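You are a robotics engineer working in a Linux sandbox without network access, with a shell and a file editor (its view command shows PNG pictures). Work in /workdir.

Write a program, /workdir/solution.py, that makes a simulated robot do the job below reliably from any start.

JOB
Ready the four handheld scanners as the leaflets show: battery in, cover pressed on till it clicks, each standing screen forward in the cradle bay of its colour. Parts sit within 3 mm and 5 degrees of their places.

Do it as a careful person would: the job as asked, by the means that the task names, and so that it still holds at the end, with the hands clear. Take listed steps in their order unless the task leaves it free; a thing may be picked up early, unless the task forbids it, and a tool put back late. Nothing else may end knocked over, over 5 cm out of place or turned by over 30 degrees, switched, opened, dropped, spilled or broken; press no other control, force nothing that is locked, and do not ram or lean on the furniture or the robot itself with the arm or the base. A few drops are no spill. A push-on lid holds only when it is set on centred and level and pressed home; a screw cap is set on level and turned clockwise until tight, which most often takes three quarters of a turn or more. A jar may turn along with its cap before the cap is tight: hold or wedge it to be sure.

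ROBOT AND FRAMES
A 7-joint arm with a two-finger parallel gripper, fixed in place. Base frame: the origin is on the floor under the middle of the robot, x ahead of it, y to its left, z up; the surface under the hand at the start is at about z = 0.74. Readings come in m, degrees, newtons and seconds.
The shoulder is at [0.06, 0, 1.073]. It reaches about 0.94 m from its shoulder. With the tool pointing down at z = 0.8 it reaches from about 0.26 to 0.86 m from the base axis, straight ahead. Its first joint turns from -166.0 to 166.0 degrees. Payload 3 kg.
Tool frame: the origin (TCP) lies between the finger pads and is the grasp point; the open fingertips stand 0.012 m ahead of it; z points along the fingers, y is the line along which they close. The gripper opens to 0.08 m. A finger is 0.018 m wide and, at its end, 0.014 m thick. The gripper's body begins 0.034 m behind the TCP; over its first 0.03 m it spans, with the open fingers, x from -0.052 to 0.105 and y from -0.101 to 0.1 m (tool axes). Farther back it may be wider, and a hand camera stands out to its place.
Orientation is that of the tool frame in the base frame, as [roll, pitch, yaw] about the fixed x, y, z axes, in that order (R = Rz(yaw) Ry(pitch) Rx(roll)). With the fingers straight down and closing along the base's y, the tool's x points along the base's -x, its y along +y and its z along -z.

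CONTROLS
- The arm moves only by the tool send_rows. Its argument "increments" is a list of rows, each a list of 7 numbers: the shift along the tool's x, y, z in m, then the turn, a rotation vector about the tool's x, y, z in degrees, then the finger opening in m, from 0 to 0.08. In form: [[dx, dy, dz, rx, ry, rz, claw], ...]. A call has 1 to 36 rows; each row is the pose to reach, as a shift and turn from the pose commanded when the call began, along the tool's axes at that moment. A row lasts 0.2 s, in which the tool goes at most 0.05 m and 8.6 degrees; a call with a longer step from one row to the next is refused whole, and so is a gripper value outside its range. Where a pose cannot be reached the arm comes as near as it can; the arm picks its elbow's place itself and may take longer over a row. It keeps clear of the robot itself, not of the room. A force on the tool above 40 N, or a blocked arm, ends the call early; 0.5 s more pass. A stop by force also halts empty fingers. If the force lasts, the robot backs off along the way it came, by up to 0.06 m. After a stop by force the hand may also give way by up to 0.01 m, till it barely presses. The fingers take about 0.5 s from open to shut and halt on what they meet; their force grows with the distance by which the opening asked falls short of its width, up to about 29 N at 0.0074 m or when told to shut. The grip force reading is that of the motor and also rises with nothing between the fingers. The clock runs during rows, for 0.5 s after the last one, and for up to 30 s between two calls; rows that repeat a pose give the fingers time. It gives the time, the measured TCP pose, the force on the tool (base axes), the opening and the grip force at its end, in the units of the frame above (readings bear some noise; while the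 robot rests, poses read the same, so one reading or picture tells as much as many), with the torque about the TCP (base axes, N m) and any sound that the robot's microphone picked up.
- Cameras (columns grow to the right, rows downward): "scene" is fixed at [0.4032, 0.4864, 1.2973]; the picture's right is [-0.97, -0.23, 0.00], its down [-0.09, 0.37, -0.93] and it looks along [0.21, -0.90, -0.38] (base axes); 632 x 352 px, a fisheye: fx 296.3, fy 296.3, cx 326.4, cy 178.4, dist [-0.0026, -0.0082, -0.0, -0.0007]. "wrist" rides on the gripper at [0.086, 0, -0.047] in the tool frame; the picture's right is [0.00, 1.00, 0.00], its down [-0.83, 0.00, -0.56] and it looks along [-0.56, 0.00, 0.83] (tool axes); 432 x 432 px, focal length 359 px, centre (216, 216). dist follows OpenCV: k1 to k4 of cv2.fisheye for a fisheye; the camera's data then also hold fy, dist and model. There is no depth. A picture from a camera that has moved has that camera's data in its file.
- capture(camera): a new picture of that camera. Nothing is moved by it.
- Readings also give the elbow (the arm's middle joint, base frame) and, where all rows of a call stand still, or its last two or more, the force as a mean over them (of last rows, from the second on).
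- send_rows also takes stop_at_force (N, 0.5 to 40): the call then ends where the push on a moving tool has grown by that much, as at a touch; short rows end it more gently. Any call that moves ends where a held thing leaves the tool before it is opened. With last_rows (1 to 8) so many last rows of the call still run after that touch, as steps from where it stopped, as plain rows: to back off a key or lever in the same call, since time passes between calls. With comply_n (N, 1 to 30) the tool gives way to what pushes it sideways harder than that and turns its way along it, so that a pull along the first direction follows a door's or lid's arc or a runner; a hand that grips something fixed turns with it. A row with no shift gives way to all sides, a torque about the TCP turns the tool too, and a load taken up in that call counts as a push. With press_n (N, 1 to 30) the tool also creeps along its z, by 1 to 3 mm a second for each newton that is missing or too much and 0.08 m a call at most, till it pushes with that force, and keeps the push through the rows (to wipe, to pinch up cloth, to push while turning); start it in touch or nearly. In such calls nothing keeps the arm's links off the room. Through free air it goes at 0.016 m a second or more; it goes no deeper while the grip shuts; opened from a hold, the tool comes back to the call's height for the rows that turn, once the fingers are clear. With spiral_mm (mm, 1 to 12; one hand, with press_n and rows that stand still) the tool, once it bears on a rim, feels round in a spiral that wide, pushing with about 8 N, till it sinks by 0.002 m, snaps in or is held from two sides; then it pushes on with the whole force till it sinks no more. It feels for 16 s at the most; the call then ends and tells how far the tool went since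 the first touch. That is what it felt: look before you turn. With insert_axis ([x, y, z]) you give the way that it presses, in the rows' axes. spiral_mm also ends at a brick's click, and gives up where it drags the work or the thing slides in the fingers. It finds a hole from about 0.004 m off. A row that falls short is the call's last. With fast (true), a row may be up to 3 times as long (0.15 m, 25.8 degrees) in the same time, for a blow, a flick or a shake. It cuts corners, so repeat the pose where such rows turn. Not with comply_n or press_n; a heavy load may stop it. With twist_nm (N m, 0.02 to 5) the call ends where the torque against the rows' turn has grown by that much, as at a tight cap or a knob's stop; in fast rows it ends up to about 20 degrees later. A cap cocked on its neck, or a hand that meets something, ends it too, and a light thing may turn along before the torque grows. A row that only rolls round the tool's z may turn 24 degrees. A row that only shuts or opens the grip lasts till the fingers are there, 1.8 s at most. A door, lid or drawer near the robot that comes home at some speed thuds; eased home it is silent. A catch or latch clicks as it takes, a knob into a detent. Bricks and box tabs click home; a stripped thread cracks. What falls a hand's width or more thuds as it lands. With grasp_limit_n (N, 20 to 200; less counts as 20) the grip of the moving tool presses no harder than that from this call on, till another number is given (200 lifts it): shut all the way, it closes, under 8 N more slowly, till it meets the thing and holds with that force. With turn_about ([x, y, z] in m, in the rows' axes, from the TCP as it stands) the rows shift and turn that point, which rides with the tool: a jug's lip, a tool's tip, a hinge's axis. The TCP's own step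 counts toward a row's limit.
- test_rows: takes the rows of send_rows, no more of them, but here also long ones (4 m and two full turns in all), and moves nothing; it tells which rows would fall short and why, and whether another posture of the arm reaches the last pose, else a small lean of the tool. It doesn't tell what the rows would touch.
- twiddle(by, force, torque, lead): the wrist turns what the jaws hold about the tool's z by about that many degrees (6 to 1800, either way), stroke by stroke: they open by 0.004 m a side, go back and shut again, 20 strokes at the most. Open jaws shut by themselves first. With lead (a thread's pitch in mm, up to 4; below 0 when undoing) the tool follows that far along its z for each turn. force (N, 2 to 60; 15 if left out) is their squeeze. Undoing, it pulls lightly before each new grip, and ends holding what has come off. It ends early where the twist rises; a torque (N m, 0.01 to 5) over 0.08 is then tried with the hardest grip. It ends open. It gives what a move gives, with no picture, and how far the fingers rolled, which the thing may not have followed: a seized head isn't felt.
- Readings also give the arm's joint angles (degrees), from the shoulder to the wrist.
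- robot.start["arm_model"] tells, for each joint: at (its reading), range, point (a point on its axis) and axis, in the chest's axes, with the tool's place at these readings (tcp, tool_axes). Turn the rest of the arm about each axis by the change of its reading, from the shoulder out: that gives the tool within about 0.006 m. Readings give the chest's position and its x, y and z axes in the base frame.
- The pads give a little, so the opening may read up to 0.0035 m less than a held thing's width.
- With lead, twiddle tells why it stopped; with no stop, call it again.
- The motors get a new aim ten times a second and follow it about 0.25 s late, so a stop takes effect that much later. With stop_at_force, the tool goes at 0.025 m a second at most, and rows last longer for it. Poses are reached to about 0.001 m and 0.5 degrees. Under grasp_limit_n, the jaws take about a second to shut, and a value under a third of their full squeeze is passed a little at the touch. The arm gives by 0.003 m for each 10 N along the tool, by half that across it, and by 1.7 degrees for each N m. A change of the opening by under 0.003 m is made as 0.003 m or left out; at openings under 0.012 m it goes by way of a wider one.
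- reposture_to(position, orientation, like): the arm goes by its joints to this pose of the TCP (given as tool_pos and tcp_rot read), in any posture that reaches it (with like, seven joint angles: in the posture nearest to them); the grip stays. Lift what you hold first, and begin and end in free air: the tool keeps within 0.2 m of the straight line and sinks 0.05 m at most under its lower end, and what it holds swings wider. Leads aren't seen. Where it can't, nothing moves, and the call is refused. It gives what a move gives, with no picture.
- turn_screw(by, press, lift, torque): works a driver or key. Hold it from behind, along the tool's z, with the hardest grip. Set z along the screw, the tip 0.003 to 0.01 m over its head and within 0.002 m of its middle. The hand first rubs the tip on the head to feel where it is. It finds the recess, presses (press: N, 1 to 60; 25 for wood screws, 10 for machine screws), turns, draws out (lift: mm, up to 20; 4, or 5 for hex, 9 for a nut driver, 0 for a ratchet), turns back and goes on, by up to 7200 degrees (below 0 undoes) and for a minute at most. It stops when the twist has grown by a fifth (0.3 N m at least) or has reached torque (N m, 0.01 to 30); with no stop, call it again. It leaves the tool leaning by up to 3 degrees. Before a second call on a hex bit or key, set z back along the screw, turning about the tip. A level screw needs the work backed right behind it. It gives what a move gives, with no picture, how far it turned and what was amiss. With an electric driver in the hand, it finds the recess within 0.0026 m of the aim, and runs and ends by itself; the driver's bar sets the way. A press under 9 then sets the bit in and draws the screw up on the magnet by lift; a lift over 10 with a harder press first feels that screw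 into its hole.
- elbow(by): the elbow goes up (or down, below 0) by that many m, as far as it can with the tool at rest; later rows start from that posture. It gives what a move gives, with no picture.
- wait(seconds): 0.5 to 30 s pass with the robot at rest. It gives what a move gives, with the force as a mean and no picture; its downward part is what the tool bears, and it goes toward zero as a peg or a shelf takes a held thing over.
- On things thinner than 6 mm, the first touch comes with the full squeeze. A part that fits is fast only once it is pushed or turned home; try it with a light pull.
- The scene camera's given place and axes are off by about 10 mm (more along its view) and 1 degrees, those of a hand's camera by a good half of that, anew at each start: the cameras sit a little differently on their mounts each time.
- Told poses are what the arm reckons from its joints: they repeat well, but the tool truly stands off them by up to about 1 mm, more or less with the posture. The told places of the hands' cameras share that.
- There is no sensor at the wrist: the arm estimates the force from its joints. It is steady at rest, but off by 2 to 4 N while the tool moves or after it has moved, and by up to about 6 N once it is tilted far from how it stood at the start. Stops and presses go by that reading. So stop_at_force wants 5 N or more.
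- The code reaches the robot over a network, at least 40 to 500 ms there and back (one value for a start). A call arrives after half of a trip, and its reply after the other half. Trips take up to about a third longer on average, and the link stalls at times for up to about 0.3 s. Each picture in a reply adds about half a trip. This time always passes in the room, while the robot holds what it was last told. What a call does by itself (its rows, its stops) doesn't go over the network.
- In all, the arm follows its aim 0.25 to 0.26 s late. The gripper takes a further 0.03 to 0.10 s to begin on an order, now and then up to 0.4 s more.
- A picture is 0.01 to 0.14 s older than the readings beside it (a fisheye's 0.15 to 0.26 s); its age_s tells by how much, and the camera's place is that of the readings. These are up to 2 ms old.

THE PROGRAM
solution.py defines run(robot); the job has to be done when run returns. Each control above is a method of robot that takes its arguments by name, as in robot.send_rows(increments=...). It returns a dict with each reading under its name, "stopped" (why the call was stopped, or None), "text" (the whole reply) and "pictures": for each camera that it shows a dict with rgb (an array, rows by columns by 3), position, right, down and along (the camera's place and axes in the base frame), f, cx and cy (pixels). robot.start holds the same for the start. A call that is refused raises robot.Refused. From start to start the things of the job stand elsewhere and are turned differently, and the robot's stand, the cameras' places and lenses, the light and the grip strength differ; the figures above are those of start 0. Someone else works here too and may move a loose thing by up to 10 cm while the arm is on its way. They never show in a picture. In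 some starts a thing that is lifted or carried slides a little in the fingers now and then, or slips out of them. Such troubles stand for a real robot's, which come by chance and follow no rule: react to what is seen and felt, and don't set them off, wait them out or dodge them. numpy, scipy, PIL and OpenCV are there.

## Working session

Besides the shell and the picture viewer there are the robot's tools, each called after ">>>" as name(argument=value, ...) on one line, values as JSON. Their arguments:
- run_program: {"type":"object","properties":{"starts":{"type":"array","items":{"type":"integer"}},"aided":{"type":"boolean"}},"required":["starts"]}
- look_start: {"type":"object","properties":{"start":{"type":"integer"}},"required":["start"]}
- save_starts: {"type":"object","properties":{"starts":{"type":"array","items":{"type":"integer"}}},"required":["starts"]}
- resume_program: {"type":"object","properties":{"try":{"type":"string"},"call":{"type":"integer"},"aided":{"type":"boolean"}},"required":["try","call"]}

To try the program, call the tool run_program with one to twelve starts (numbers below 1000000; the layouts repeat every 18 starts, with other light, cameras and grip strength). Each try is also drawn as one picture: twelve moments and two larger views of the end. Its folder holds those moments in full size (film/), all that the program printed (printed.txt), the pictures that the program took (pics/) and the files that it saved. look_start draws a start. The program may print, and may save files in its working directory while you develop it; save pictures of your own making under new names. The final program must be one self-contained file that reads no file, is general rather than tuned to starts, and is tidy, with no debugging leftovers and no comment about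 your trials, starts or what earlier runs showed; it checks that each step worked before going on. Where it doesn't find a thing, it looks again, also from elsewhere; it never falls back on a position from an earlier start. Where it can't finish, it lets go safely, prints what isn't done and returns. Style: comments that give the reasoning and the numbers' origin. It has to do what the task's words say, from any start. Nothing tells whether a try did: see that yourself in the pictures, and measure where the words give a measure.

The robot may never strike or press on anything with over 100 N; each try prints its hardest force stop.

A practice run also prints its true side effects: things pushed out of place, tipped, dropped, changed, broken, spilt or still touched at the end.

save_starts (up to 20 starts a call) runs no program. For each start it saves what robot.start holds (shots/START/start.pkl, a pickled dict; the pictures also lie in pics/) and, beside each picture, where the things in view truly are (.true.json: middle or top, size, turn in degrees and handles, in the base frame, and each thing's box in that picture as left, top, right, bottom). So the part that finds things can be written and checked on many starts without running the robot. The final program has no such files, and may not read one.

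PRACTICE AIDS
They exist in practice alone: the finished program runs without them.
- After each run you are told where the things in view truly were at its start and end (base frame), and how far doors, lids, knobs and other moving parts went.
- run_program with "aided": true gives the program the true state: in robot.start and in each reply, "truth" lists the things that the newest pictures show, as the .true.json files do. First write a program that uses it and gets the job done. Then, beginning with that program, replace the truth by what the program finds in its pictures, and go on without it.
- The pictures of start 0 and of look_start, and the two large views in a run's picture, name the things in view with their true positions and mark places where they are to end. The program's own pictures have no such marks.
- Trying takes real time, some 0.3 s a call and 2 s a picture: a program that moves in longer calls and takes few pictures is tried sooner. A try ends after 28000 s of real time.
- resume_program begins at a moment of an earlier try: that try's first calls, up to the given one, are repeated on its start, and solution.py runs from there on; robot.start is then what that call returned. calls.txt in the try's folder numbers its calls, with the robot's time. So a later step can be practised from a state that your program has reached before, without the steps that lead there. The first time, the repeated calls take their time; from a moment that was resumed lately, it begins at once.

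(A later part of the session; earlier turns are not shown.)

```bash
cd /workdir; cat src/p6c_hunt.py src/p7_plan.py
```

```text
# ------------------------------------------------------------------------------- fallen things

STRIDE = 3            # every third pixel is about 3 mm on the table, in the views used here


def tile_normals(half, spacing):
    """For each point of a box's shell, the normal of its tile, as long as the tile is large."""
    side = np.trunc(1.001 * shell(half, spacing) / half)
    size = 2 * half / (2 * half // spacing + 1) * (1 - np.abs(side) / 2)
    return side * size.prod(1, keepdims=True) / size


class Hunt:
    """The search for a dropped thing, which may lie any way up and on top of others.

    A pose scores by how much better its colours explain the views than the known things do.
    """

    def __init__(self, bench, model, views):
        self.bench, self.model, self.views = bench, model, views
        self.floor = np.full_like(bench.inland, bench.camera.table)
        tops = skin(bench.boxes(grow=-0.002), 0.003)
        np.maximum.at(self.floor, cells_of(tops), tops[:, 2])
        boxes, spacing = model.boxes(np.eye(4)), model.half[0] / 4
        self.points = skin(boxes, spacing)
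        self.normals = np.concatenate([tile_normals(half, spacing) for _, half in boxes])
        self.colours, self.paint = np.unique(model.paint(self.points), return_inverse=True)
        self.sheets = [self.compare(view) for view in views]

    def compare(self, view):
        """For each pixel: the gain from taking it for each colour, and the depth of what is known."""
        bench = self.bench
        rows, columns = (range(0, size, STRIDE) for size in view.rgb.shape[:2])
        pixels = grid(rows, columns)[:, ::-1]
        ends = view.on_plane(pixels, bench.camera.table)
        colours = np.where(bench.depth_inland(ends) > 0.008, "table", "any").astype("U6")
        for thing in bench.things():
            share = first_hit(view.eye, ends, thing.boxes())
            hit = share < 1
            ends[hit] = view.eye + share[hit, None] * (ends[hit] - view.eye)
            colours[hit] = thing.paint(carry(inv(thing.pose), ends[hit]))
        known = np.clip(view.read_own(colours, pixels), 0, 1)
        gains = [np.clip(view.read(colour, pixels), 0, 1) - known for colour in self.colours]
        depth = np.linalg.norm(ends - view.eye, axis=1) * view.shows(ends)
        # A border of zero depth hides whatever falls outside the picture.
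        return np.pad(np.reshape([*gains, depth], (-1, len(rows), len(columns))),
                      ((0, 0), (1, 1), (1, 1)))

    def gains(self, points, paint):
        """For each view, the gain from these points having these colours; none where hidden."""
        for view, sheet in zip(self.views, self.sheets):
            cells = np.round(view.project(points) / STRIDE + 1).astype(int)
            column, row = np.moveaxis(np.clip(cells, 0, np.array(sheet.shape[:0:-1]) - 1), -1, 0)
            shows = np.linalg.norm(points - view.eye, axis=-1) < sheet[-1, row, column] + 0.004
            yield shows * sheet[paint, row, column]

    def score(self, turns, places):
        """Score these poses, after raising or lowering each till it rests on what is below."""
        points = (turns @ self.points.T).transpose(0, 2, 1) + places[:, None]
        rise = (self.floor[cells_of(points)] - points[..., 2]).max(1)
        places[:, 2] += rise
        total = 0
        for view, gain in zip(self.views, self.gains(points + rise[:, None, None] * Z, self.paint)):
            sight = np.einsum("nji,nj->ni", turns, view.eye - places)
            facing = np.maximum(sight @ self.normals.T, 0) / np.linalg.norm(sight, axis=1)[:, None]
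            total = total + (facing * gain).sum(1)
        return total

    def guesses(self, point):
        """The best poses near the point: random ones, of which the best few are varied in turn."""
        random = np.random.default_rng(len(self.bench.traces))
        # A thing skids up to 0.15 m from where it falls. It can only be where all views have it.
        spots = point + random.uniform((-0.2, -0.2, 0), (0.2, 0.2, 0.1), (100000, 3))
        spots = spots[self.bench.on_table(spots)]
        support = sum(gain.max(0) for gain in self.gains(spots, np.c_[:len(self.colours)]))
        spots = spots[np.argsort(-support)[:2000]]
        places = spots + random.normal(0, self.model.half[0] / 4, spots.shape)
        # Half of them start level, as that is how most things land.
        level_turns = Rotation.create_group("O")[random.integers(24, size=len(spots))]
        spin = random.normal(size=spots.shape) * 180
        spin[::2, :2] = 0
        turns = Rotation.from_rotvec(spin, degrees=True) * level_turns
        for spread in np.geomspace(1, 0.1, 12):
            matrices = turns.as_matrix()
            order = np.argsort(-self.score(matrices, places))
            # Only one of each rough place and attitude goes on, or all would end up alike.
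            upward = matrices[:, 2] if self.model.kind == "scanner" else np.abs(matrices[:, 2])
            niches = np.round(np.c_[places[:, :2] / 0.05, 0.8 * upward])[order]
            best = order[np.sort(np.unique(niches, axis=0, return_index=True)[1])[:20]]
            poses = [frame(places[k], turns[k].as_rotvec(degrees=True)) for k in best]
            parents = np.repeat(best, 60)
            steps = random.normal(size=(len(parents), 6)) * random.random((len(parents), 1))
            steps[::60] = 0
            places = places[parents] + steps[:, :3] * spread * 0.018
            turns = Rotation.from_rotvec(steps[:, 3:] * spread * 30, degrees=True) * turns[parents]
        return poses

    def fit(self, start):
        """Pull the outline onto the edges of all views at once. Gives (merit, pose)."""
        twist, axes, boxes = np.zeros(6), np.eye(3), self.bench.boxes(grow=-0.001)
        for reach in (7, 7, 4, 2.5, 2.5):
            pose = nudge(start, twist, axes)
            matches = [Match(view, self.model, pose, reach, boxes) for view in self.views]
            twist = least_misfit(
                lambda t: np.concatenate([m.misfit(nudge(start, t, axes)) for m in matches]),
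                np.concatenate([m.weight for m in matches]), ANYHOW, twist, reach / 4)
        # A fit that shows in less than one and a half views is marked down.
        merit = sum(m.quality * m.seen for m in matches) / max(sum(m.seen for m in matches), 1.5)
        return merit, settled(self.model, pose, self.bench.camera.table)

    def best(self, point):
        """The best fit near the point, as (merit, pose)."""
        guesses = self.guesses(point)
        if self.model.kind == "scanner":      # it may stand askew in its bay, which has no floor here
            guesses.append(self.bench.berth(self.model))
        fits = sorted((self.fit(pose) for pose in guesses), key=lambda fit: -fit[0])
        # Many edges still fit where a thing is shifted along itself, turned over or end for end.
        changes = (frame(0.01 * X), frame(-0.01 * X), frame(turn=180 * X),
                   frame(2 * GLASS_X * X, 180 * Z))
        fits += [self.fit(pose @ change) for (_, pose), change in product(fits[:3], changes)]
        return max(fits, key=lambda fit: fit[0])


# ------------------------------------------------------------------------------------ planning

LOOK_BACK = 0.08      # from this far back along the fingers, the grasp point is mid-picture
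HOVER = 0.042         # above its berth, a scanner's tail is 12 mm above the bay's mouth
CRUISE = 0.058        # whatever is carried clears the cradle's 46 mm
# Fingertips above a thing's underside. On a battery they must end above the well's rim (8 mm).
TIP_HEIGHT = {"battery": 0.0095, "cover": 0.0025, "scanner": 0.0015}
PIVOT_X = 0.052       # a scanner is held here to swing down; its head then clears the palm by 10 mm
HANG_SHORT = 27       # the pads' friction stops that swing about this far short of upright
LEAN_SPARE = 5        # the hand can dock it leaning more than need be, but not less

# Roll is by how much the hand's pitch is to change before the thing is set down again.
Grip = namedtuple("Grip", "aim opening width in_hand roll", defaults=[0])
# The grip that a hanging scanner is brought back to when it is laid down on its screen.
LAID = Grip(np.zeros(5), WIDE, 2 * HALF["scanner"][1], frame((-PIVOT_X, 0, 0.005), 180 * X))


def grips(thing, pose, axes=(1,), slides=(0,), pitches=(0,), skews=(0,), lifts=(0,)):
    """Ways to take a thing, as (awkwardness, Grip).

    The fingers close along one of its axes, slid along the other level one by a share of its
    length. They may lean to reach farther, stand askew (closing turns the thing square) and hold
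    it higher up.
    """
    up = np.abs(pose[2, :3]).argmax()
    for axis, side in product(axes, (-1, 1)):
        width, slope = 2 * thing.half[axis], abs(pose[2, axis])
        if slope > 0.5 or width > 0.07:
            continue
        yaw, other = bearing(side * pose[:3, axis]) - 90, 3 - axis - up
        along = pose[:3, other] * np.clip(thing.half[other] - 0.012, 0, PIVOT_X)
        # The tips end as far below its top as when it lies flat, and reach its lower side too.
        tips = thing.half[up] - 2 * thing.half[2] + TIP_HEIGHT[thing.kind] - slope * width / 2
        for slide, pitch, lift in product(slides, pitches, lifts):
            lean = np.radians(abs(pitch))
            high = tips + lift + FINGERTIP * np.cos(lean) + 0.009 * np.sin(lean)
            aim = np.array([*(pose[:3, 3] + slide * along + high * Z), yaw, pitch])
            in_hand = inv(tool_pose(aim)) @ pose
            for skew, play in product(skews, (0.007, 0.0025)):
                opening = width / np.cos(np.radians(skew)) + 0.0003 * abs(skew) + 2 * play
                cost = (abs(pitch) / 15 + abs(skew) / 6 + abs(slide) + (axis != 1) / 2 + lift * 100
                        + slope * 8)
                yield cost, Grip(aim + [0, 0, 0, skew, 0], min(opening, WIDE), width, in_hand)


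def landing(grip):
    """The pose of a gripped thing, level and the way up that it is to be set down."""
    return level(tool_pose(grip.aim + [0, 0, 0, 0, grip.roll]) @ grip.in_hand)


def hanging(pitch):
    """A scanner's pose in the hand, if it is upright when the hand has this pitch.

    It swings about the pads' edge and not their middle, which shifts it by about 10 mm each way.
    """
    pose = frame((0.01, 0, PIVOT_X + 0.009))
    pose[:3, :3] = np.transpose([-Z, -Y, -X])
    return frame(turn=pitch * Y) @ pose


class Planner:
    """Chooses grips, places and routes that the arm reaches without touching anything else."""

    def __init__(self, bench, arm):
        self.bench, self.arm = bench, arm

    def room(self, aims, opening, boxes, load=None):
        """The least clearance of the hand and its load (points) at these aims; -1 out of reach."""
        if not all(reachable(aim) for aim in aims):
            return -1
        points = hand_points(opening)
        points = points if load is None else np.concatenate([points, load])
        return min(self.bench.clearance(carry(tool_pose(aim), points), boxes) for aim in aims)

    def effort(self, aim):
        """Small costs for the way there, and for a wrist far from the middle of its range."""
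        turn = polar(aim)[3]
        return (np.linalg.norm(aim[:2] - self.arm.aim[:2]) + abs(turn - 30) / 400
                + abs(turn - polar(self.arm.aim)[3]) / 300)

    def best_grip(self, options, boxes, least_room=0.0, then=lambda grip: []):
        """The least awkward grip, preferring 6 mm of room; then(grip) lists the aims to follow."""
        best, best_cost = None, np.inf
        options = [(cost + self.effort(grip.aim), grip) for cost, grip in options]
        for cost, grip in sorted(options, key=lambda option: option[0]):
            if cost >= best_cost:
                break
            room = self.room([grip.aim], grip.opening, boxes)
            if room >= least_room:
                way = [backed(grip.aim, back) for back in (0.02, 0.045, LOOK_BACK)] + then(grip)
                room = min(room, self.room(way, grip.opening, boxes))
            cost += max(0.006 - room, 0) / 0.002
            if room >= least_room and cost < best_cost:
                best, best_cost = grip, cost
        return best

    def plain_grip(self, part, pose=None):
        """Straight down across the middle of a part: the only grip that is used for fitting it."""
        pose = part.pose if pose is None else pose
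        if angle(pose[:3, 2], Z) > 3:
            return None
        return self.best_grip(grips(part, pose), self.bench.boxes([part]) + part.boxes(pose), 0.001)

    def roll_grip(self, thing, pose):
        """For a thing that lies the wrong way up: a grip for giving it a quarter turn.

        The hand takes it by its near end, leaning forward, and sets it down leaning 90 degrees
        farther back. That stands it on its far end, or lays a standing part on its underside.
        """
        scanner = thing.kind == "scanner"
        if pose[2, 2] > 0.5 or tilt(pose) > 8 or scanner and pose[2, 0] > 0.5:
            return None
        axis = 1 if abs(pose[2, 1]) < 0.5 else 2 if scanner else 0
        slides = (-1, 1) if abs(pose[2, 2]) > 0.5 or scanner else (0,)
        options = []
        for _, grip in grips(thing, pose, [axis], slides, (20, 30, 40)):
            grip = grip._replace(roll=-90)
            after = landing(grip)
            righted = after[2, 0] > 0.5 if scanner else after[2, 2] > -0.5
            radius, _, _, turn, pitch = polar(grip.aim)
            # Any nearer than 0.5 m, leaning forward would fold the elbow to its stop.
            if righted and abs(turn) < IN_PLANE and 0.5 < radius < polar(aim_of(pose))[0] + 0.005:
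                options.append((-pitch / 15, grip))       # the less it ends leaning, the better
        return self.best_grip(options, self.bench.boxes())

    def any_grip(self, thing):
        """Any grip that will do for moving a thing to a better place, or turning it over."""
        lifts = {"battery": (-0.006, 0), "cover": (0,), "scanner": (-0.003, 0.003, 0.009)}
        options = grips(thing, thing.pose, (0, 1, 2), (0, -0.5, 0.5, -0.95, 0.95),
                        (0, -10, 10, -18, 18, -26, -33, -40), (0, -10, 10, -20, 20),
                        lifts[thing.kind])
        # A standing scanner is best taken as it hangs after the swing: screen to the camera.
        options = [(cost + 2 * (grip.in_hand[0, 2] > 0.7), grip) for cost, grip in options]
        return self.roll_grip(thing, thing.pose) or self.best_grip(options, self.bench.boxes())

    def seat_aim(self, scanner, kind, in_hand):
        """The aim that seats a part, held like this, on the scanner, either end forward."""
        pose, boxes = scanner.pose, self.bench.boxes([scanner])
        if angle(pose[:3, 2], Z) > 3:
            return None
        aims = [aim_for(pose @ SEAT[kind] @ frame(turn=turn * Z), in_hand) for turn in (0, 180)]
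        aims = [aim for aim in aims if reachable(aim, 0.004) and self.room(
            [aim, raised(aim, LOOK_BACK)], 2 * HALF[kind][1] + 0.012, boxes) > 0.002]
        return min(aims, key=self.effort, default=None)

    def dock_pitch(self, scanner):
        """The lean of the hand that reaches over this scanner's bay, with some to spare."""
        berth = self.bench.berth(scanner)
        above = [*carry(berth, np.array([0.06, 0, 0.01])), bearing(berth[:3, 2])]
        return LEAN_SPARE + next((pitch for pitch in range(25)
                                  if all(reachable(raised(np.array(above + [pitch]), up), 0.004)
                                         for up in (0, HOVER))), 25)

    def dock_aim(self, scanner, in_hand):
        """The aim that stands a scanner, held like this, in its bay."""
        aim = aim_for(self.bench.berth(scanner), in_hand)
        way = [aim, raised(aim, HOVER)]
        fits = self.room(way, 2 * scanner.half[1] + 0.012, self.bench.boxes()) > 0
        return aim if fits and all(reachable(aim, 0.002) for aim in way) else None

    def swing(self, scanner, grip, up_to=60):
        """The aims that raise a scanner by its head to this slope, its tail staying where it is.

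        The hand leans as it rises, so that the scanner ends at the angle that its bay calls for.
        """
        tail = grip.in_hand[:3, 0] * -1
        way = tool_pose(grip.aim)[:3, :3] @ tail
        # With the camera at the head end the fingertips swing forward, else backward.
        lean = self.dock_pitch(scanner) - np.sign(tail[0]) * HANG_SHORT
        aims = []
        for slope in range(12, up_to + 1, 12):
            arm = np.interp(slope, (0, 60), (PIVOT_X, hanging(0)[2, 3])) + scanner.half[0]
            shift = arm * ((1 - np.cos(np.radians(slope))) * way + np.sin(np.radians(slope)) * Z)
            aims.append(grip.aim + [*shift, 0, lean * min(slope / 60, 1)])
        return aims + [raised(aims[-1], 0.012)]

    def head_grip(self, scanner, pose=None, others=()):
        """A grip near the head from which the scanner swings down with its screen to the camera."""
        pose = scanner.pose if pose is None else pose
        options = [(cost, grip) for cost, grip in grips(scanner, pose, slides=(-1, 1))
                   if inv(grip.in_hand)[0, 3] > 0 and grip.in_hand[1, 1] < 0
                   and abs(pose[2, 2]) > 0.99]
        boxes = self.bench.boxes([scanner]) + list(others)
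        return self.best_grip(options, boxes, 0.003, lambda grip: self.swing(scanner, grip))

    def resting_aim(self, pose, in_hand):
        """The aim that brings the held thing down to this pose, or the fingertips to the table."""
        aim = aim_for(pose, in_hand)
        tips = carry(tool_pose(aim), hand_points(WIDE))[:, 2].min()
        return raised(aim, max(self.bench.camera.table + 0.002 - tips, 0))

    def clear_patch(self, thing, grip, suits):
        """The aim for setting the held thing down near the robot, well clear of the rest."""
        boxes, opening = self.bench.boxes(), grip.width + 0.012
        flat = resting(thing, landing(grip), self.bench.camera.table)
        flat[:2, 3] = 0
        start = self.resting_aim(flat, grip.in_hand)
        options = []
        for radius, azimuth, turn in product(np.arange(0.38, 0.65, 0.04), range(-90, 135, 4),
                                             range(0, 360, 45)):
            x, y = from_polar(radius, azimuth, 0)[:2]
            if self.bench.depth_inland(np.array([x, y])) > thing.half[0] + 0.04:
                move = frame((x, y, 0), (azimuth + turn - start[3]) * Z)
                aim = np.r_[carry(move, start[:3]), azimuth + turn, start[4]]
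                options.append((self.effort(aim) + 2 * abs(radius - 0.52), move @ flat, aim))
        options.sort(key=lambda option: option[0])
        outside = shell(thing.half, 0.015)
        outside = outside[carry(flat, outside)[:, 2] > flat[2, 3]]
        for wanted, margin in ((suits, 0.03), (suits, 0.012), (None, 0.02), (None, 0.006)):
            for _, pose, aim in options:
                way = [aim, raised(aim, CRUISE), backed(aim, LOOK_BACK)]
                if (reachable(aim) and self.bench.clearance(carry(pose, outside), boxes) > margin
                        and self.room(way, opening, boxes) > 0.004
                        and (not wanted or wanted(pose) or self.roll_grip(thing, pose))):
                    return aim
        return None

    def route(self, goal, load):
        """Aims that lead to the goal: up, across and down, drawn in or higher where needed."""
        here, boxes = self.arm.aim, self.bench.boxes()
        opening = max(self.arm.opening, self.arm.claw)
        points = hand_points(opening) if load is None else np.r_[hand_points(opening), load]
        depth = max(aim[2] - carry(tool_pose(aim), points)[:, 2].min() for aim in (here, goal))
        for extra, radius in product((0, 0.04, 0.12, 0.16), (1, 0.64, 0.54, 0.44)):
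            top = self.bench.camera.table + CRUISE + depth + extra
            first, last = (raised(aim, max(top - aim[2], 0)) for aim in (here, goal))
            inner = [from_polar(radius, *polar(aim)[1:]) for aim in (first, last)
                     if polar(aim)[0] > radius]
            way = [first, *inner, last]
            if abs(first[4]) > STEEP > abs(last[4]):      # upright first, then turn the wrist
                way[1:-1] = [np.r_[aim[:4], 0] for aim in way[:-1]]
            between_them = [aim for a, b in zip(way, way[1:]) for aim in between(a, b, 0.025, 10)]
            if self.room(between_them[:-1] or [last], opening, boxes, load) > 0.004:
                way = [here, *way, goal]
                return [b for a, b in zip(way, way[1:-1]) if np.abs(a - b).max() > 0.001] + [goal]
        return None
```

```bash
cd /workdir; sed -n 1,330p src/p8_job.py
```

```text
# ------------------------------------------------------------------------------------- the job

# Rings of survey views, as (radius, height above the table, pitch): the whole table, then its
# near part from steeply above, then its far part from closer by.
RINGS = ((0.41, 0.30, 0), (0.37, 0.28, -22), (0.55, 0.22, -5))
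# Calibration views of one scanner, as (wrist turn, pitch, distance).
ROUND_VIEWS = ((-80, -10, 0.2), (-20, 18, 0.22), (0, -28, 0.19), (60, 0, 0.17), (100, -25, 0.24),
               (160, 0, 0.2))
TOUCH = 7             # N; the arm's force reading wanders by up to 4 N on the move
PINCH = 5.3           # N; half of this bears a scanner, but lets it slide as it swings
TRIES = 8             # at each step of each scanner


class Job:
    def __init__(self, robot):
        self.arm, self.bench = Arm(robot), Bench()
        self.plan = Planner(self.bench, self.arm)
        self.camera = self.bench.camera
        self.held = self.grip = self.in_hand = None
        self.azimuths = []        # those in which there is table
        self.charted = []         # the views from which the table is mapped
        self.searches = Counter()     # since each loss

    # ---- moving

    def load(self):
        """Points on the held thing, in tool axes."""
        return skin(self.held.boxes(self.in_hand), 0.02) if self.held else None

    def check_hold(self):
        # The pads give, so the opening reads up to 3.5 mm less than the width that is held.
        if self.held and (self.arm.opening < self.grip.width - 0.005
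                          or self.arm.reply["finger_force"] < 2):
            thing, self.held = self.held, None
            thing.pose, thing.held = self.arm.tool @ self.in_hand, False
            self.bench.lose(thing)
            raise Setback(f"the {thing.name} slipped out of the fingers")

    def move(self, aims, **how):
        """A move through free air: any stop is a setback."""
        stopped = self.arm.follow(aims, **how)
        self.check_hold()
        if stopped:
            raise Setback(stopped)

    def settle(self, aim, within=0.0009):
        """Go on to the aim if the hand is off it by more than the arm's own scatter."""
        for _ in range(2):
            if self.arm.miss(aim) > within:
                self.move([aim])
        if self.arm.miss(aim) > max(within, 0.004):
            self.arm.unwind(self.camera.table + 0.28)
            raise Setback("the arm does not get to its aim")

    def travel(self, goal, within=0.003):
        self.arm.lift_elbow()
        way = self.plan.route(goal, self.load())
        if way is None:
            raise Setback("there is no clear way for the hand")
        self.move(way)
        self.settle(goal, within)

    def lower(self, aim, force=TOUCH, step=0.005):
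        """Go to the aim, or till a touch. Gives by how much the hand ends above the aim."""
        for again in (False, True):       # a false touch does not come again in the same place
            if again:
                self.move([raised(self.arm.aim, 0.002)])
            stopped = self.arm.follow([aim], step=step, stop_at_force=force)
            self.check_hold()
            if not stopped or self.arm.aim[2] - aim[2] < 0.006:
                break
        return self.arm.aim[2] - aim[2]

    def let_go(self, play=0.006):
        """Open just enough, and draw back along the fingers."""
        thing, self.held = self.held, None
        thing.pose, thing.held = self.arm.tool @ self.in_hand, False
        self.arm.grip(self.grip.width + 2 * play)
        self.move([backed(self.arm.aim, LOOK_BACK)])

    # ---- looking

    def look(self):
        picture = self.arm.robot.capture(camera="wrist")["pictures"]["wrist"]
        held = self.held.boxes(self.arm.tool @ self.in_hand, 0.002) if self.held else []
        return View(picture, self.arm.tool, self.arm.opening, self.camera, held)

    def view_from(self, aim):
        self.travel(aim, 0.01)
        return self.look()

    def sweep(self):
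        """The first ring of views, both ways from where the hand is till the table ends."""
        radius, height, pitch = RINGS[0]
        start = 20 * np.clip(round(polar(self.arm.aim)[1] / 20), -4, 4)
        first = self.arm.robot.start["pictures"]["wrist"]["rgb"]
        self.camera.white, views = table_colour([first]), {}
        for way in (20, -20) if start > 20 else (-20, 20):
            for azimuth in np.arange(start + way * bool(views), np.sign(way) * SWING, way):
                aim = from_polar(radius, azimuth, self.camera.table + height, 0, pitch)
                view = self.view_from(aim)
                share = view.layer("table").mean()
                if share > 0.3 or azimuth == start:
                    views[azimuth] = view
                if share < 0.4 and azimuth != start:
                    break
        self.azimuths = sorted(views)
        return list(views.values())

    def ring(self, radius, height, pitch):
        azimuths = self.azimuths
        if polar(self.arm.aim)[1] > np.mean(azimuths):
            azimuths = azimuths[::-1]
        aims = [from_polar(radius, azimuth, self.camera.table + height, 0, pitch)
                for azimuth in azimuths]
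        return [self.view_from(aim) for aim in aims
                if self.plan.room([aim], WIDE, self.bench.boxes()) > 0.01]

    def look_at(self, point, distance, pitches=(-12, 5, -28), turns=(0, 40, -40, 90, 180)):
        """A view with the point in its middle, by the first wrist turn and pitch that will do."""
        azimuth = polar(np.r_[point, 0, 0])[1]
        for turn, pitch in product(turns, pitches):
            aim = viewpoint(point, azimuth + turn, pitch, distance)
            if self.plan.room([aim], WIDE, self.bench.boxes(), self.load()) > 0.01:
                return self.view_from(aim)
        raise Setback("there is no place to look from")

    def get_bearings(self):
        """Find the scanners and the cradle, calibrate the camera, then find everything anew."""
        bench, views = self.bench, self.sweep()
        bench.forget()
        for ring in (None, *RINGS[1:]):
            views += self.ring(*ring) if ring else []
            bench.find_scanners(views)
            bench.find_cradle(views)
            if not bench.cradle.lost:
                break
        else:
            raise Setback("the cradle is not to be seen")
        bench.chart(views)
        self.calibrate()
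        # Only a view of the whole row rules out a fit that is one bay off.
        views.append(self.look_at(carry(bench.cradle.pose, np.array([-0.03, 0, 0.02])), 0.4))
        bench.forget()
        bench.find_scanners(views)
        bench.find_cradle(views[-1:])
        bench.chart(views)
        bench.find_parts(views)
        bench.chart(views)
        self.charted = views

    def calibrate(self):
        """The camera sits some 5 mm off its told place, and the well has under 1 mm of play."""
        bench = self.bench
        for scanner in sorted((scanner for scanner in bench.scanners if not scanner.lost),
                              key=lambda s: abs(polar(aim_of(s.pose))[0] - 0.5)):
            top = scanner.pose[:3, 3] + scanner.half[2] * Z
            azimuth, others, matches = polar(aim_of(scanner.pose))[1], bench.boxes([scanner]), []
            for turn, pitch, distance in ROUND_VIEWS:
                aim = viewpoint(top, azimuth + turn, pitch, distance)
                if self.plan.room([aim], WIDE, bench.boxes()) > 0.015:
                    _, match = search(self.view_from(aim), scanner, [scanner.pose], table_shifts(6),
                                      ANYHOW, others)
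                    if match and match.quality > GOOD:
                        matches.append(match)
            if len(matches) >= 4 and calibrate(self.camera, scanner, matches, others):
                return
        raise Setback("the camera could not be calibrated")

    def inspect(self, place):
        """Look from four sides at where something went missing."""
        point, views = np.r_[place[:2], self.camera.table], []
        self.rise(0.24)           # a scanner may have landed upright, and 0.15 m tall
        for turn in (-75, 0, 75, 170):
            with suppress(Setback):
                views.append(self.look_at(point + 0.02 * Z, 0.36, (-8, 5, -25), [turn]))
        if views:
            self.bench.find_fallen(point, views)
            self.bench.absorb(views)

    def seek(self):
        """Look for whatever is missing: first where things were last, then all over the table."""
        bench = self.bench
        # What three searches have not turned up is no longer on the table.
        if not self.charted or not bench.missing() or self.searches[len(bench.traces)] == 3:
            return
        self.searches[len(bench.traces)] += 1
        for name, place in bench.traces[:-4:-1]:
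            if name in bench.missing():
                self.inspect(place)
        for ring in (RINGS[1], RINGS[0], RINGS[2]):
            if bench.missing():
                views = self.ring(*ring)
                self.charted += views
                bench.chart(self.charted)
                bench.absorb(views)

    # ---- taking and setting down

    def reach_for(self, thing, choose):
        """Bring the open fingers round a thing, after a last look: it may have been moved."""
        self.set_down()
        for looks in range(5):
            grip = choose()
            if grip is None:
                raise Setback(f"there is no way to take the {thing.name}")
            above = backed(grip.aim, LOOK_BACK)
            if looks and self.arm.miss(above) < 0.015:
                break
            self.arm.claw = WIDE
            if grip.roll:     # the wrist will pass through straight, so the elbow must be in plane
                self.travel(np.r_[raised(above, 0.03)[:4], 0], 0.01)
                self.arm.lift_elbow(3)
            self.travel(above, 0.01)
            self.bench.absorb([self.look()], thing)
            if thing.lost:
                raise Setback(f"the {thing.name} is no longer where it was")
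        else:
            raise Setback(f"the {thing.name} does not keep still")
        self.arm.claw = grip.opening
        self.move([above])
        if self.lower(grip.aim) > 0.003:
            raise Setback(f"the fingers met something beside the {thing.name}")
        self.settle(grip.aim, 0.0015)
        return grip

    def close_on(self, thing, grip, claw=0.0):
        self.arm.grip(claw)
        if abs(self.arm.opening - grip.width) > 0.0035:
            self.arm.grip(grip.opening)
            self.bench.lose(thing)
            raise Setback(f"the fingers did not get the {thing.name}")
        self.held, self.grip, self.in_hand = thing, grip, grip.in_hand
        thing.held = True

    def take(self, thing, choose):
        self.close_on(thing, self.reach_for(thing, choose))
        self.move([raised(self.arm.aim, CRUISE)], step=0.02)

    def set_down(self, suits=None):
        """Put whatever is held on a clear patch of table, one that suits if there is any."""
        thing, plan, way = self.held, self.plan, None
        if thing is None:
            return
        # A scanner would topple from its tail. The swing is undone, the table turning it back.
        hangs = thing.kind == "scanner" and abs(self.in_hand[2, 0]) > 0.7
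        grip = LAID if hangs else self.grip
        suits = suits or hangs and (lambda pose: plan.head_grip(thing, pose))
        for _ in range(4):
            aim = plan.clear_patch(thing, grip, suits)
            if aim is None and grip.roll:     # the leaning hand needs more room than there is
                grip = grip._replace(roll=0)
                aim = plan.clear_patch(thing, grip, suits)
            if aim is None:
                raise Setback(f"there is no room to set the {thing.name} down")
            looked = way is not None
            way = plan.swing(thing, grip._replace(aim=aim), 84) if hangs else [raised(aim, CRUISE)]
            if looked and self.arm.miss(way[-1]) < 0.015:
                break
            self.travel(way[-1])
            self.bench.absorb([self.look()])
        if hangs:
            self.move(way[::-1], step=0.01, turn=4)
        self.lower(raised(aim, -0.002), 15 if hangs else TOUCH, 0.002)    # slowly: the table is hard
        self.in_hand = grip.in_hand
        self.let_go()
        # It may have skidded by a centimetre, which is too far for the outline to be pulled.
        view, put = self.look(), resting(thing, level(thing.pose), self.camera.table)
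        pose, match = search(view, thing, [put], table_shifts(3), self.camera.lying,
                             self.bench.boxes([thing]))
        thing.pose = pose if match and match.quality > GOOD else put
        self.bench.absorb([view], thing)

    def shift(self, thing, suits):
        """Move a thing that is too far, hemmed in or the wrong way up till it lies better."""
        for _ in range(5):        # two quarter turns, a move before each, and one to spare
            self.take(thing, lambda: self.plan.any_grip(thing))
            self.set_down(suits)
            if thing.lost:
                raise Setback(f"the {thing.name} is not where it was put")
            if suits(thing.pose) or angle(thing.pose[:3, 2], Z) < 3:
                return
        raise Setback(f"the {thing.name} cannot be turned over")

    # ---- battery and cover

    def measure_part(self, view):
        """Measure how the held part sits in the fingers: it may have slid.

        Too little of it shows to tell a tilt. If it is too dark to make out, it is taken not to
        have moved; the height at which it touches down will tell otherwise.
        """
        part, tool = self.held, view.tool
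        pose, match = refine(view, part, tool @ self.in_hand, SLID, (), tool[:3, :3])
        # Its weight only draws it outward, so a fit that has it farther in has caught a wrong edge.
        if match.share() > 0.4 and (inv(tool) @ pose - self.grip.in_hand)[2, 3] > -0.002:
            self.in_hand = inv(tool) @ pose
        view.held = part.boxes(tool @ self.in_hand, 0.002)

    def holds_squarely(self, kind):
        """Whether the hand has such a part, in a hold that lets it be seated."""
        if self.held is None or self.held.kind != kind or self.grip.width != 2 * HALF[kind][1]:
            return False
        x, _, z = carry(inv(self.in_hand), FINGERTIP * Z)
        tips = z + HALF[kind][2] - TIP_HEIGHT[kind]      # how much higher than they should be
        return angle(self.in_hand[:3, 2], -Z) < 4 and abs(x) < 0.01 and -0.003 < tips < 0.005

    def fetch(self, kind):
        """Take a loose part by the plain grip, moving it within reach first if need be."""
        plan = self.plan
        self.set_down()
        for last in (False, True):
            parts = sorted(self.bench.loose(kind), key=lambda part: polar(aim_of(part.pose))[0])
            part = next(filter(plan.plain_grip, parts), None)
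            if part:
                return self.take(part, partial(plan.plain_grip, part))
            part = None if last else next(filter(plan.any_grip, parts), None)
            if not part:
                raise Setback(f"no {kind} can be reached")
            self.shift(part, partial(plan.plain_grip, part))

    def measure_scanner(self, view, scanner, boxes):
        """Measure a scanner from close by. Its height is left free, as the arm's is 1 mm off."""
        pose, match = refine(view, scanner, scanner.pose, self.camera.lying,
                             self.bench.boxes([scanner]) + boxes)
        # From very close the hand may hide all but the lengthwise edges.
        same = gap(pose, scanner.pose) < 0.003 and (match.quality if match.seen > 0.35
                                                    else match.share()) > FAIR
        if not same and match.quality < GOOD:
            self.bench.lose(scanner)
```

```bash
cd /workdir; sed -n 331,620p src/p8_job.py; cat dev.py inj.py
```

```text
            raise Setback(f"the {scanner.name} is no longer where it was")
        scanner.pose = pose

    def line_up(self, scanner, part):
        """Hover over the seat, and steer by pictures that show both the part and the scanner."""
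        for looks in range(4):
            aim = self.plan.seat_aim(scanner, part.kind, self.in_hand)
            if aim is None:
                raise Setback(f"the {scanner.name} cannot be reached")
            # From any lower, the part's edge would be lost in its own shadow.
            if looks and self.arm.miss(raised(aim, 0.04)) < 0.004:
                break
            self.travel(raised(aim, 0.04))
            view = self.look()
            self.measure_part(view)
            if not self.holds_squarely(part.kind):
                raise Setback(f"the {part.name} has slid in the fingers")
            self.measure_scanner(view, scanner, view.held)
        self.move([raised(aim, 0.016)], step=0.015)       # 7 mm above the first touch
        self.settle(raised(aim, 0.016))
        return aim

    def seat(self, scanner, part):
        """Lower the held part onto its seat. Tells whether it went home."""
        aim = self.line_up(scanner, part)
        # A part that has caught on the rim stays 8 mm up; a cover rests 1.5 mm up till pressed.
        if self.lower(raised(aim, -0.002), step=0.003) < 0.0065:
            view = self.look()
            self.measure_scanner(view, scanner, view.held)
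            off = inv(scanner.pose @ SEAT[part.kind]) @ self.arm.tool @ self.in_hand
            if np.hypot(*off[:2, 3]) < 0.004 and (part.kind == "battery" or self.click()):
                return True
        self.move([raised(self.arm.aim, 0.025)], step=0.01)
        return False

    def fit(self, scanner, kind):
        """Put a battery into a scanner, or click a cover onto it, and see that it sits."""
        plan = self.plan
        nominal = inv(tool_pose([0, 0, 0.01, 0, 0]))
        if plan.seat_aim(scanner, kind, nominal) is None:
            self.shift(scanner, lambda pose: plan.head_grip(scanner, pose, self.full_row(scanner)))
        if not self.holds_squarely(kind):
            self.fetch(kind)
        part = self.held
        if not (self.seat(scanner, part) or self.seat(scanner, part)):
            self.set_down()       # a fresh grip undoes any slide that the pictures did not show
            raise Setback(f"the {kind} does not go onto the {scanner.name}")
        self.let_go()
        self.check_seat(scanner, part)
        self.bench.parts.remove(part)
        scanner.fitted.append(kind)
        scanner.redraw()

    def click(self):
        """Press the held cover, harder each time, till its catch is heard."""
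        for force in (0, 16, 23, 30):
            if force:
                self.arm.send([self.arm.aim] * 7, press_n=force)
            if any(sound in self.arm.reply["text"] for sound in ("snap", "click")):
                self.arm.send([self.arm.aim])    # ease off, or the fingers would sink on opening
                return True
        return False

    def check_seat(self, scanner, part):
        """See that the part sits as it should. If not, it counts as a loose one again."""
        view = self.look()
        try:
            self.measure_scanner(view, scanner, part.boxes(scanner.pose @ SEAT[part.kind], 0.001))
        except Setback:
            return        # moved since, with the part: it will be looked for with the part on
        seat = scanner.pose @ SEAT[part.kind]
        part.pose, match = refine(view, part, seat, (0.002, 0.002, 0.002, 2, 2, 2),
                                  [(scanner.pose, scanner.half - 0.0005)])
        askew, unseen = gap(part.pose, seat) > 0.003 or tilt(part.pose) > 5, match.quality < FAIR
        # A black cover may be hard to make out, but its click outweighs a poor picture.
        if (askew and match.quality > GOOD) if part.kind == "cover" else (askew or unseen):
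            if unseen:
                self.bench.lose(part)
            raise Setback(f"the {part.kind} does not sit right on the {scanner.name}")

    # ---- the cradle

    def full_row(self, scanner):
        """The boxes that the other scanners will fill once they stand in their bays."""
        return [box for other in self.bench.scanners if other is not scanner
                for box in other.boxes(self.bench.berth(other))]

    def make_way(self, scanner):
        """Move a scanner if it cannot be raised where it lies, now or when the others stand."""
        def suits(pose):
            return self.plan.head_grip(scanner, pose, self.full_row(scanner))

        self.set_down()
        if scanner.lost:
            raise Setback(f"the {scanner.name} is no longer where it was")
        if not suits(scanner.pose):
            self.shift(scanner, suits)

    def pinch(self):
        """Hold the scanner so lightly that it can swing. The grip goes in steps of about 3 N."""
        for short in np.arange(0.0004, 0.003, 0.0003):
            self.arm.grip(self.grip.width + 0.004)   # the fingers make no move under 3 mm
            self.arm.grip(self.grip.width - short)
            if self.arm.reply["finger_force"] > PINCH:
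                break

    def measure_hang(self, view):
        """Measure how the scanner hangs in the fingers. Gives the pitch that sets it upright."""
        scanner, tool, axes = self.held, view.tool, view.tool[:3, :3]
        pose, match = refine(view, scanner, tool @ self.in_hand, SWUNG, (), axes)
        if match.quality < GOOD:
            # Beyond these angles its screen would be seen edge on, and fit any line.
            guesses = [tool @ hanging(pitch) for pitch in range(-28, 41, 4)]
            shifts = grid(range(-6, 7), [0], range(-5, 7)) * 0.002 @ axes.T
            other, rival = search(view, scanner, guesses, shifts, SWUNG, (), axes)
            if rival and rival.quality > match.quality:
                pose, match = other, rival
        # Its sides may be lost against what is behind it, but not the frame of its screen.
        if match.quality < FAIR and match.share(match.points["painted"]) < 0.9:
            raise Setback(f"the {scanner.name} cannot be made out in the fingers")
        self.in_hand = inv(tool) @ pose
        view.held = scanner.boxes(pose, 0.002)
        return bearing(-self.in_hand[2::-2, 0])

    def raise_up(self, scanner):
        """Take a scanner near its head, and let it swing down between the pads."""
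        grip = self.reach_for(scanner, lambda: self.plan.head_grip(scanner))
        self.close_on(scanner, grip)
        self.pinch()
        way, wanted = self.plan.swing(scanner, grip), self.plan.dock_pitch(scanner)
        self.in_hand = hanging(wanted)
        try:
            self.arm.send([aim for a, b in zip([self.arm.aim, *way], way)
                           for aim in between(a, b, 0.012, 4)] + [way[-1]] * 2)
            self.check_hold()
            for again in (True, True, False):
                pitch = self.measure_hang(self.look())
                # Upright on the spot: a wrist that has passed through straight must return so.
                self.lean(pitch)
                holds = [frame(turn=spare * Y) @ self.in_hand for spare in (-2, 2)]
                if not again or all(self.plan.dock_aim(scanner, h) is not None for h in holds):
                    break
                self.turn_on_tail(wanted)
        finally:
            if self.held:
                self.arm.grip(0)

    def turn_on_tail(self, pitch):
        """Stand the loosely held scanner on the table, which keeps it upright as the hand leans."""
        pose = self.arm.tool @ self.in_hand
        # Going 2 mm too far, and 3 mm more on the way, only slides it deeper between the pads.
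        down = raised(self.arm.aim, -gap(resting(self.held, pose, self.camera.table), pose) - 0.002)
        leant = raised(np.r_[down[:4], pitch], -0.003)
        self.move([down, leant, raised(leant, 0.015)], step=0.004, turn=2.5)
        self.in_hand = hanging(pitch)

    def lean(self, pitch):
        """Change the hand's pitch where it is, rising as far as that needs."""
        for rise in (0.012, 0.03, 0.06, 0.1):
            start = raised(self.arm.aim, rise)
            end = np.r_[start[:4], pitch]
            if self.plan.room(between(start, end, 1, 6), self.arm.opening, self.bench.boxes(),
                              self.load()) > 0.004:
                return self.move([start, end], turn=5)
        raise Setback("there is no room to lean the hand")

    def dock(self, scanner):
        """Stand a scanner in its bay, and see that it stands right."""
        bench, cradle = self.bench, self.bench.cradle
        if scanner.docked:        # it slipped, but into its place
            return
        self.make_way(scanner)
        self.raise_up(scanner)
        for _ in range(3):
            for looks in range(4):
                aim = self.plan.dock_aim(scanner, self.in_hand)
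                if aim is None:
                    raise Setback(f"the {scanner.name} hangs at the wrong angle for its bay")
                if looks and self.arm.miss(raised(aim, HOVER)) < 0.002:
                    break
                self.travel(raised(aim, HOVER))
                view = self.look()
                self.measure_hang(view)
                pose, match = refine(view, cradle, cradle.pose, (0.002, 0.002, 0, 0, 0, 0.2),
                                     bench.boxes([cradle]) + view.held)
                if match.quality > GOOD and len(match.points) > 30:
                    cradle.pose = pose
            self.settle(raised(aim, HOVER))
            if self.lower(raised(aim, -0.003), force=10, step=0.004) < 0.007:
                break
            self.move([raised(aim, HOVER)], step=0.01)
        else:
            raise Setback(f"the {scanner.name} does not go into its bay")
        self.let_go()
        if not bench.in_berth(scanner, self.look()):
            bench.lose(scanner)
            raise Setback(f"the {scanner.name} does not stand right in its bay")

    # ---- the whole

    def rise(self, height):
        """Go straight up to this height above the table, or as near to it as the arm can."""
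        short = max(0, self.camera.table + height - self.arm.aim[2])
        self.arm.follow([raised(self.arm.aim, short)], step=0.02)
        self.check_hold()

    def recover(self):
        """After a setback: get clear, find what has gone astray, and take it off other things."""
        self.rise(0.1)
        self.seek()
        for part in self.bench.loose("battery") + self.bench.loose("cover"):
            flat = resting(part, level(part.pose), self.camera.table)
            if (gap(flat, part.pose) > 0.004 or tilt(part.pose) > 3) and self.plan.any_grip(part):
                self.shift(part, partial(self.plan.plain_grip, part))

    def attempt(self, step, *arguments):
        """Carry out a step, recovering from setbacks. Tells whether it was done."""
        setbacks = Counter()
        # Bad luck is worth another try, but not the same setback over and over.
        while setbacks.total() < TRIES and max(setbacks.values(), default=0) < TRIES // 2:
            try:
                if setbacks:
                    self.recover()
                else:
                    self.seek()
                for thing in arguments:
                    if isinstance(thing, Thing) and thing.lost:
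                        raise Setback(f"the {thing.name} is not to be found")
                step(*arguments)
                return True
            except Setback as setback:
                print(f"Setback: {setback}.")
                setbacks[str(setback)] += 1
        return False

    def work(self):
        scanners = self.bench.scanners
        for kind, before in (("battery", []), ("cover", ["battery"])):
            for scanner in scanners:
                if scanner.fitted == before:
                    self.attempt(self.fit, scanner, kind)
        ready = [each for each in scanners if "cover" in each.fitted and not each.docked]
        for scanner in ready:
            self.attempt(self.make_way, scanner)
        for scanner in ready:
            self.attempt(self.dock, scanner)

    def stand_back(self):
        """End with empty fingers, well clear of everything, and see that the row still stands."""
        bench = self.bench
        with suppress(Setback):
            self.set_down()
        with suppress(Setback):
            if self.held:         # with no clear patch to be had, it goes on whatever is below
                self.lower(np.r_[self.arm.aim[:2], self.camera.table, self.arm.aim[3:]])
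                self.let_go()
        self.rise(0.25)
        standing = [scanner for scanner in bench.scanners if scanner.docked]
        if standing:
            view = self.look_at(carry(bench.cradle.pose, 0.11 * Z), 0.4, (20, 5))
            for scanner in standing:
                bench.in_berth(scanner, view)

    def report(self):
        for scanner in self.bench.scanners:
            undone = [f"no {kind}" for kind in SEAT if kind not in scanner.fitted]
            undone += [] if scanner.docked else ["not in its bay"]
            if undone:
                print(f"Not done: the {scanner.name} ({', '.join(undone)}).")


def run(robot):
    job = Job(robot)
    if job.attempt(job.get_bearings):
        for _ in range(2):        # what failed at first may work once the table is emptier
            job.work()
            job.attempt(job.stand_back)
            if all(scanner.docked for scanner in job.bench.scanners):
                break
    else:
        job.attempt(job.stand_back)
    job.report()

# ===== development logging =====
import pickle as _pk, time as _tm, os as _os
_LOG=open('log.txt','w'); _T={'truth':{},'n':0,'calls':0,'cpu':_tm.process_time()}
def L(*a):
    _LOG.write(' '.join(str(x) for x in a).replace('np.float64','')+'\n'); _LOG.flush()
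def _r(x,k=1,m=1000): return np.round(np.array(x,float)*m,k).tolist()
def _show(T): return _r(T[:3,3]),_r(Rotation.from_matrix(T[:3,:3]).as_euler('xyz',degrees=True),1,1)
_STD=('time','tool_pos','tcp_rot','wrist_force','moment','opening','finger_force','joint angles','elbow','chest position','chest axes',"joints allow a turn about the tool's z of")
class _R:
    def __init__(s,r): s._r=r; s.start=r.start; s.Refused=r.Refused
    def __getattr__(s,n):
        def f(**k):
            if _T['calls']>1000: raise RuntimeError('too many calls')
            rep=getattr(s._r,n)(**k); _T['calls']+=1
            if n!='capture': _T.setdefault('all',[]).append((n,k,{a:b for a,b in rep.items() if a not in('pictures','truth')}))
            if n=='capture': _T['cap']=rep
            else:
                extra=[l for l in rep['text'].split('\n') if l.split(':')[0] not in _STD]
                L('   c%d'%_T['calls'],n[:4],len(k.get('increments',[])),{a:b for a,b in k.items() if a!='increments'} or '','t',rep['time'],_r(rep['tool_pos']),'F',rep['wrist_force'],'o',rep['opening'],rep['finger_force'],'q',np.round(rep['joint angles']).astype(int).tolist(),extra or '')
            return rep
        return f
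_look=Job.look
def look(s):
    v=_look(s); _T['n']+=1; cap=_T['cap']
    cap['last']={k:x for k,x in s.arm.reply.items() if k not in('pictures','truth')}
    cap['state']=dict(camera=dict(vars(s.camera)),held=s.held and s.held.name,in_hand=s.in_hand,things=[(t.kind,t.colour,t.pose,list(t.fitted),t.lost,t.docked) for t in [s.bench.cradle,*s.bench.scanners,*s.bench.parts]])
    _pk.dump(cap,open('v%03d.pkl'%_T['n'],'wb')); L('  LOOK v%03d'%_T['n'],'c%d'%_T['calls']); _moved(s,cap); return v
Job.look=look
def _moved(s,cap):
    """say when the truth differs from the belief: moved things and slides"""
    ts=cap.get('truth') or []
    if not ts: return
    if s.held:
        p=s.arm.tool@s.in_hand; key={'battery':'blue','cover':'cover'}.get(s.held.kind,s.held.colour)
        c=[t for t in ts if key in t['name']]
        if c:
            t=min(c,key=lambda t:np.linalg.norm(p[:3,3]-t['centre'])); d=s.arm.tool[:3,:3].T@(np.array(t['centre'])-p[:3,3]); dt=t['tilt']-angle(p[:3,2],Z)
            if np.linalg.norm(d)>0.003 or abs(dt)>2.5: L('  ?? HELD',s.held.name,'truly off by',_r(d),'tilt %.0f vs %.0f'%(t['tilt'],angle(p[:3,2],Z)))
def _truth(pose):
    ts=_T['cap'].get('truth') or []
    if not ts: return ''
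    t=min(ts,key=lambda t:np.linalg.norm(pose[:3,3]-t['centre'])); return 'T',t['name'][:9],_r(pose[:3,3]-t['centre']),t.get('yaw'),t.get('tilt')
_refine=refine
def refine(view,thing,start,leeway,*a,**k):
    p,m=_refine(view,thing,start,leeway,*a,**k)
    import sys
    who=sys._getframe(1).f_code.co_name
    if who not in('search','<listcomp>','measure_part') and not (who=='contradicted' and m.quality>0.85 and gap(p,start)<0.003):
        L('    fit',who,thing.name,'q %.2f seen %.2f'%(m.quality,m.seen),'d',_show(inv(start)@p),_truth(p))
    return p,m
def _wrap(cls,name,after=None):
    f=getattr(cls,name)
    def g(s,*a,**k):
        L(name.upper(),*[x.name if isinstance(x,Thing) else x for x in a if isinstance(x,(Thing,str))],'cpu %.0f'%(_tm.process_time()-_T['cpu']))
        try: r=f(s,*a,**k)
        except Setback as e:
            if not getattr(e,'told',0): L('!! SETBACK',e); e.told=1
            raise
        if after: L('  ->',name,after(s,r))
        return r
    setattr(cls,name,g)
for _n in('fit','fetch','shift','set_down','dock','raise_up','recover','check_seat','line_up','turn_on_tail','inspect'): _wrap(Job,_n)
_wrap(Job,'calibrate',lambda s,r:(_show(s.camera.error),s.camera.table))
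_wrap(Job,'get_bearings',lambda s,r:(s.bench.missing(),_show(s.bench.cradle.pose),s.bench.bays))
_wrap(Job,'seek',lambda s,r:s.bench.missing())
_wrap(Job,'reach_for',lambda s,r:(_r(polar(r.aim),3,1),r.opening,r.width))
for _n in('measure_part','measure_hang'): _wrap(Job,_n,lambda s,r:(True,_show(s.in_hand),0))
_lower=Job.lower
def lower(s,aim,*a,**k):
    r=_lower(s,aim,*a,**k); L('  -> lower',_r(s.arm.aim[:3]-aim[:3]),_r([wrap(s.arm.aim[3]-aim[3]),s.arm.aim[4]-aim[4]],2,1)); return r
Job.lower=lower
_run=run
def run(robot):
    try: _run(_R(robot))
    finally: _pk.dump(_T.get('all'),open('calls.pkl','wb'))
    L('END cpu %.0f'%(_tm.process_time()-_T['cpu']))
_up=upturned
def upturned(view,part):
    r=_up(view,part); L('    face',part.name,'upturned' if r else 'upright',_truth(part.pose) if _T['cap'].get('truth') else ''); return r
# ===== fault injection (development only) =====
import random as _rnd
_J={}
_init=Job.__init__
def __init(s,robot):
    _init(s,robot); _J['job']=s; _rnd.seed(int(abs(robot.start['pictures']['wrist']['rgb'].astype(int).sum()))); _J['n']={'battery':0,'cover':0,'scanner':0}
Job.__init__=__init
_move=Job.move
def move(s,aims,**how):
    import sys
    who=sys._getframe(1).f_code.co_name
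    if s.held and who=='travel' and _J['n'][s.held.kind]<(2 if s.held.kind=='scanner' else 1) and _rnd.random()<(0.45 if s.held.kind=='scanner' else 0.4):
        _J['n'][s.held.kind]+=1
        path=[a for p,q in zip([s.arm.aim,*aims],aims) for a in between(p,q,0.035,7)]
        k=_rnd.randint(1,len(path)); L('!! INJECT drop',s.held.name,k,'of',len(path))
        s.arm.send(path[:k]); claw=s.arm.claw; s.arm.grip(s.grip.width+0.006); s.arm.grip(0); s.check_hold()
    return _move(s,aims,**how)
Job.move=move
```

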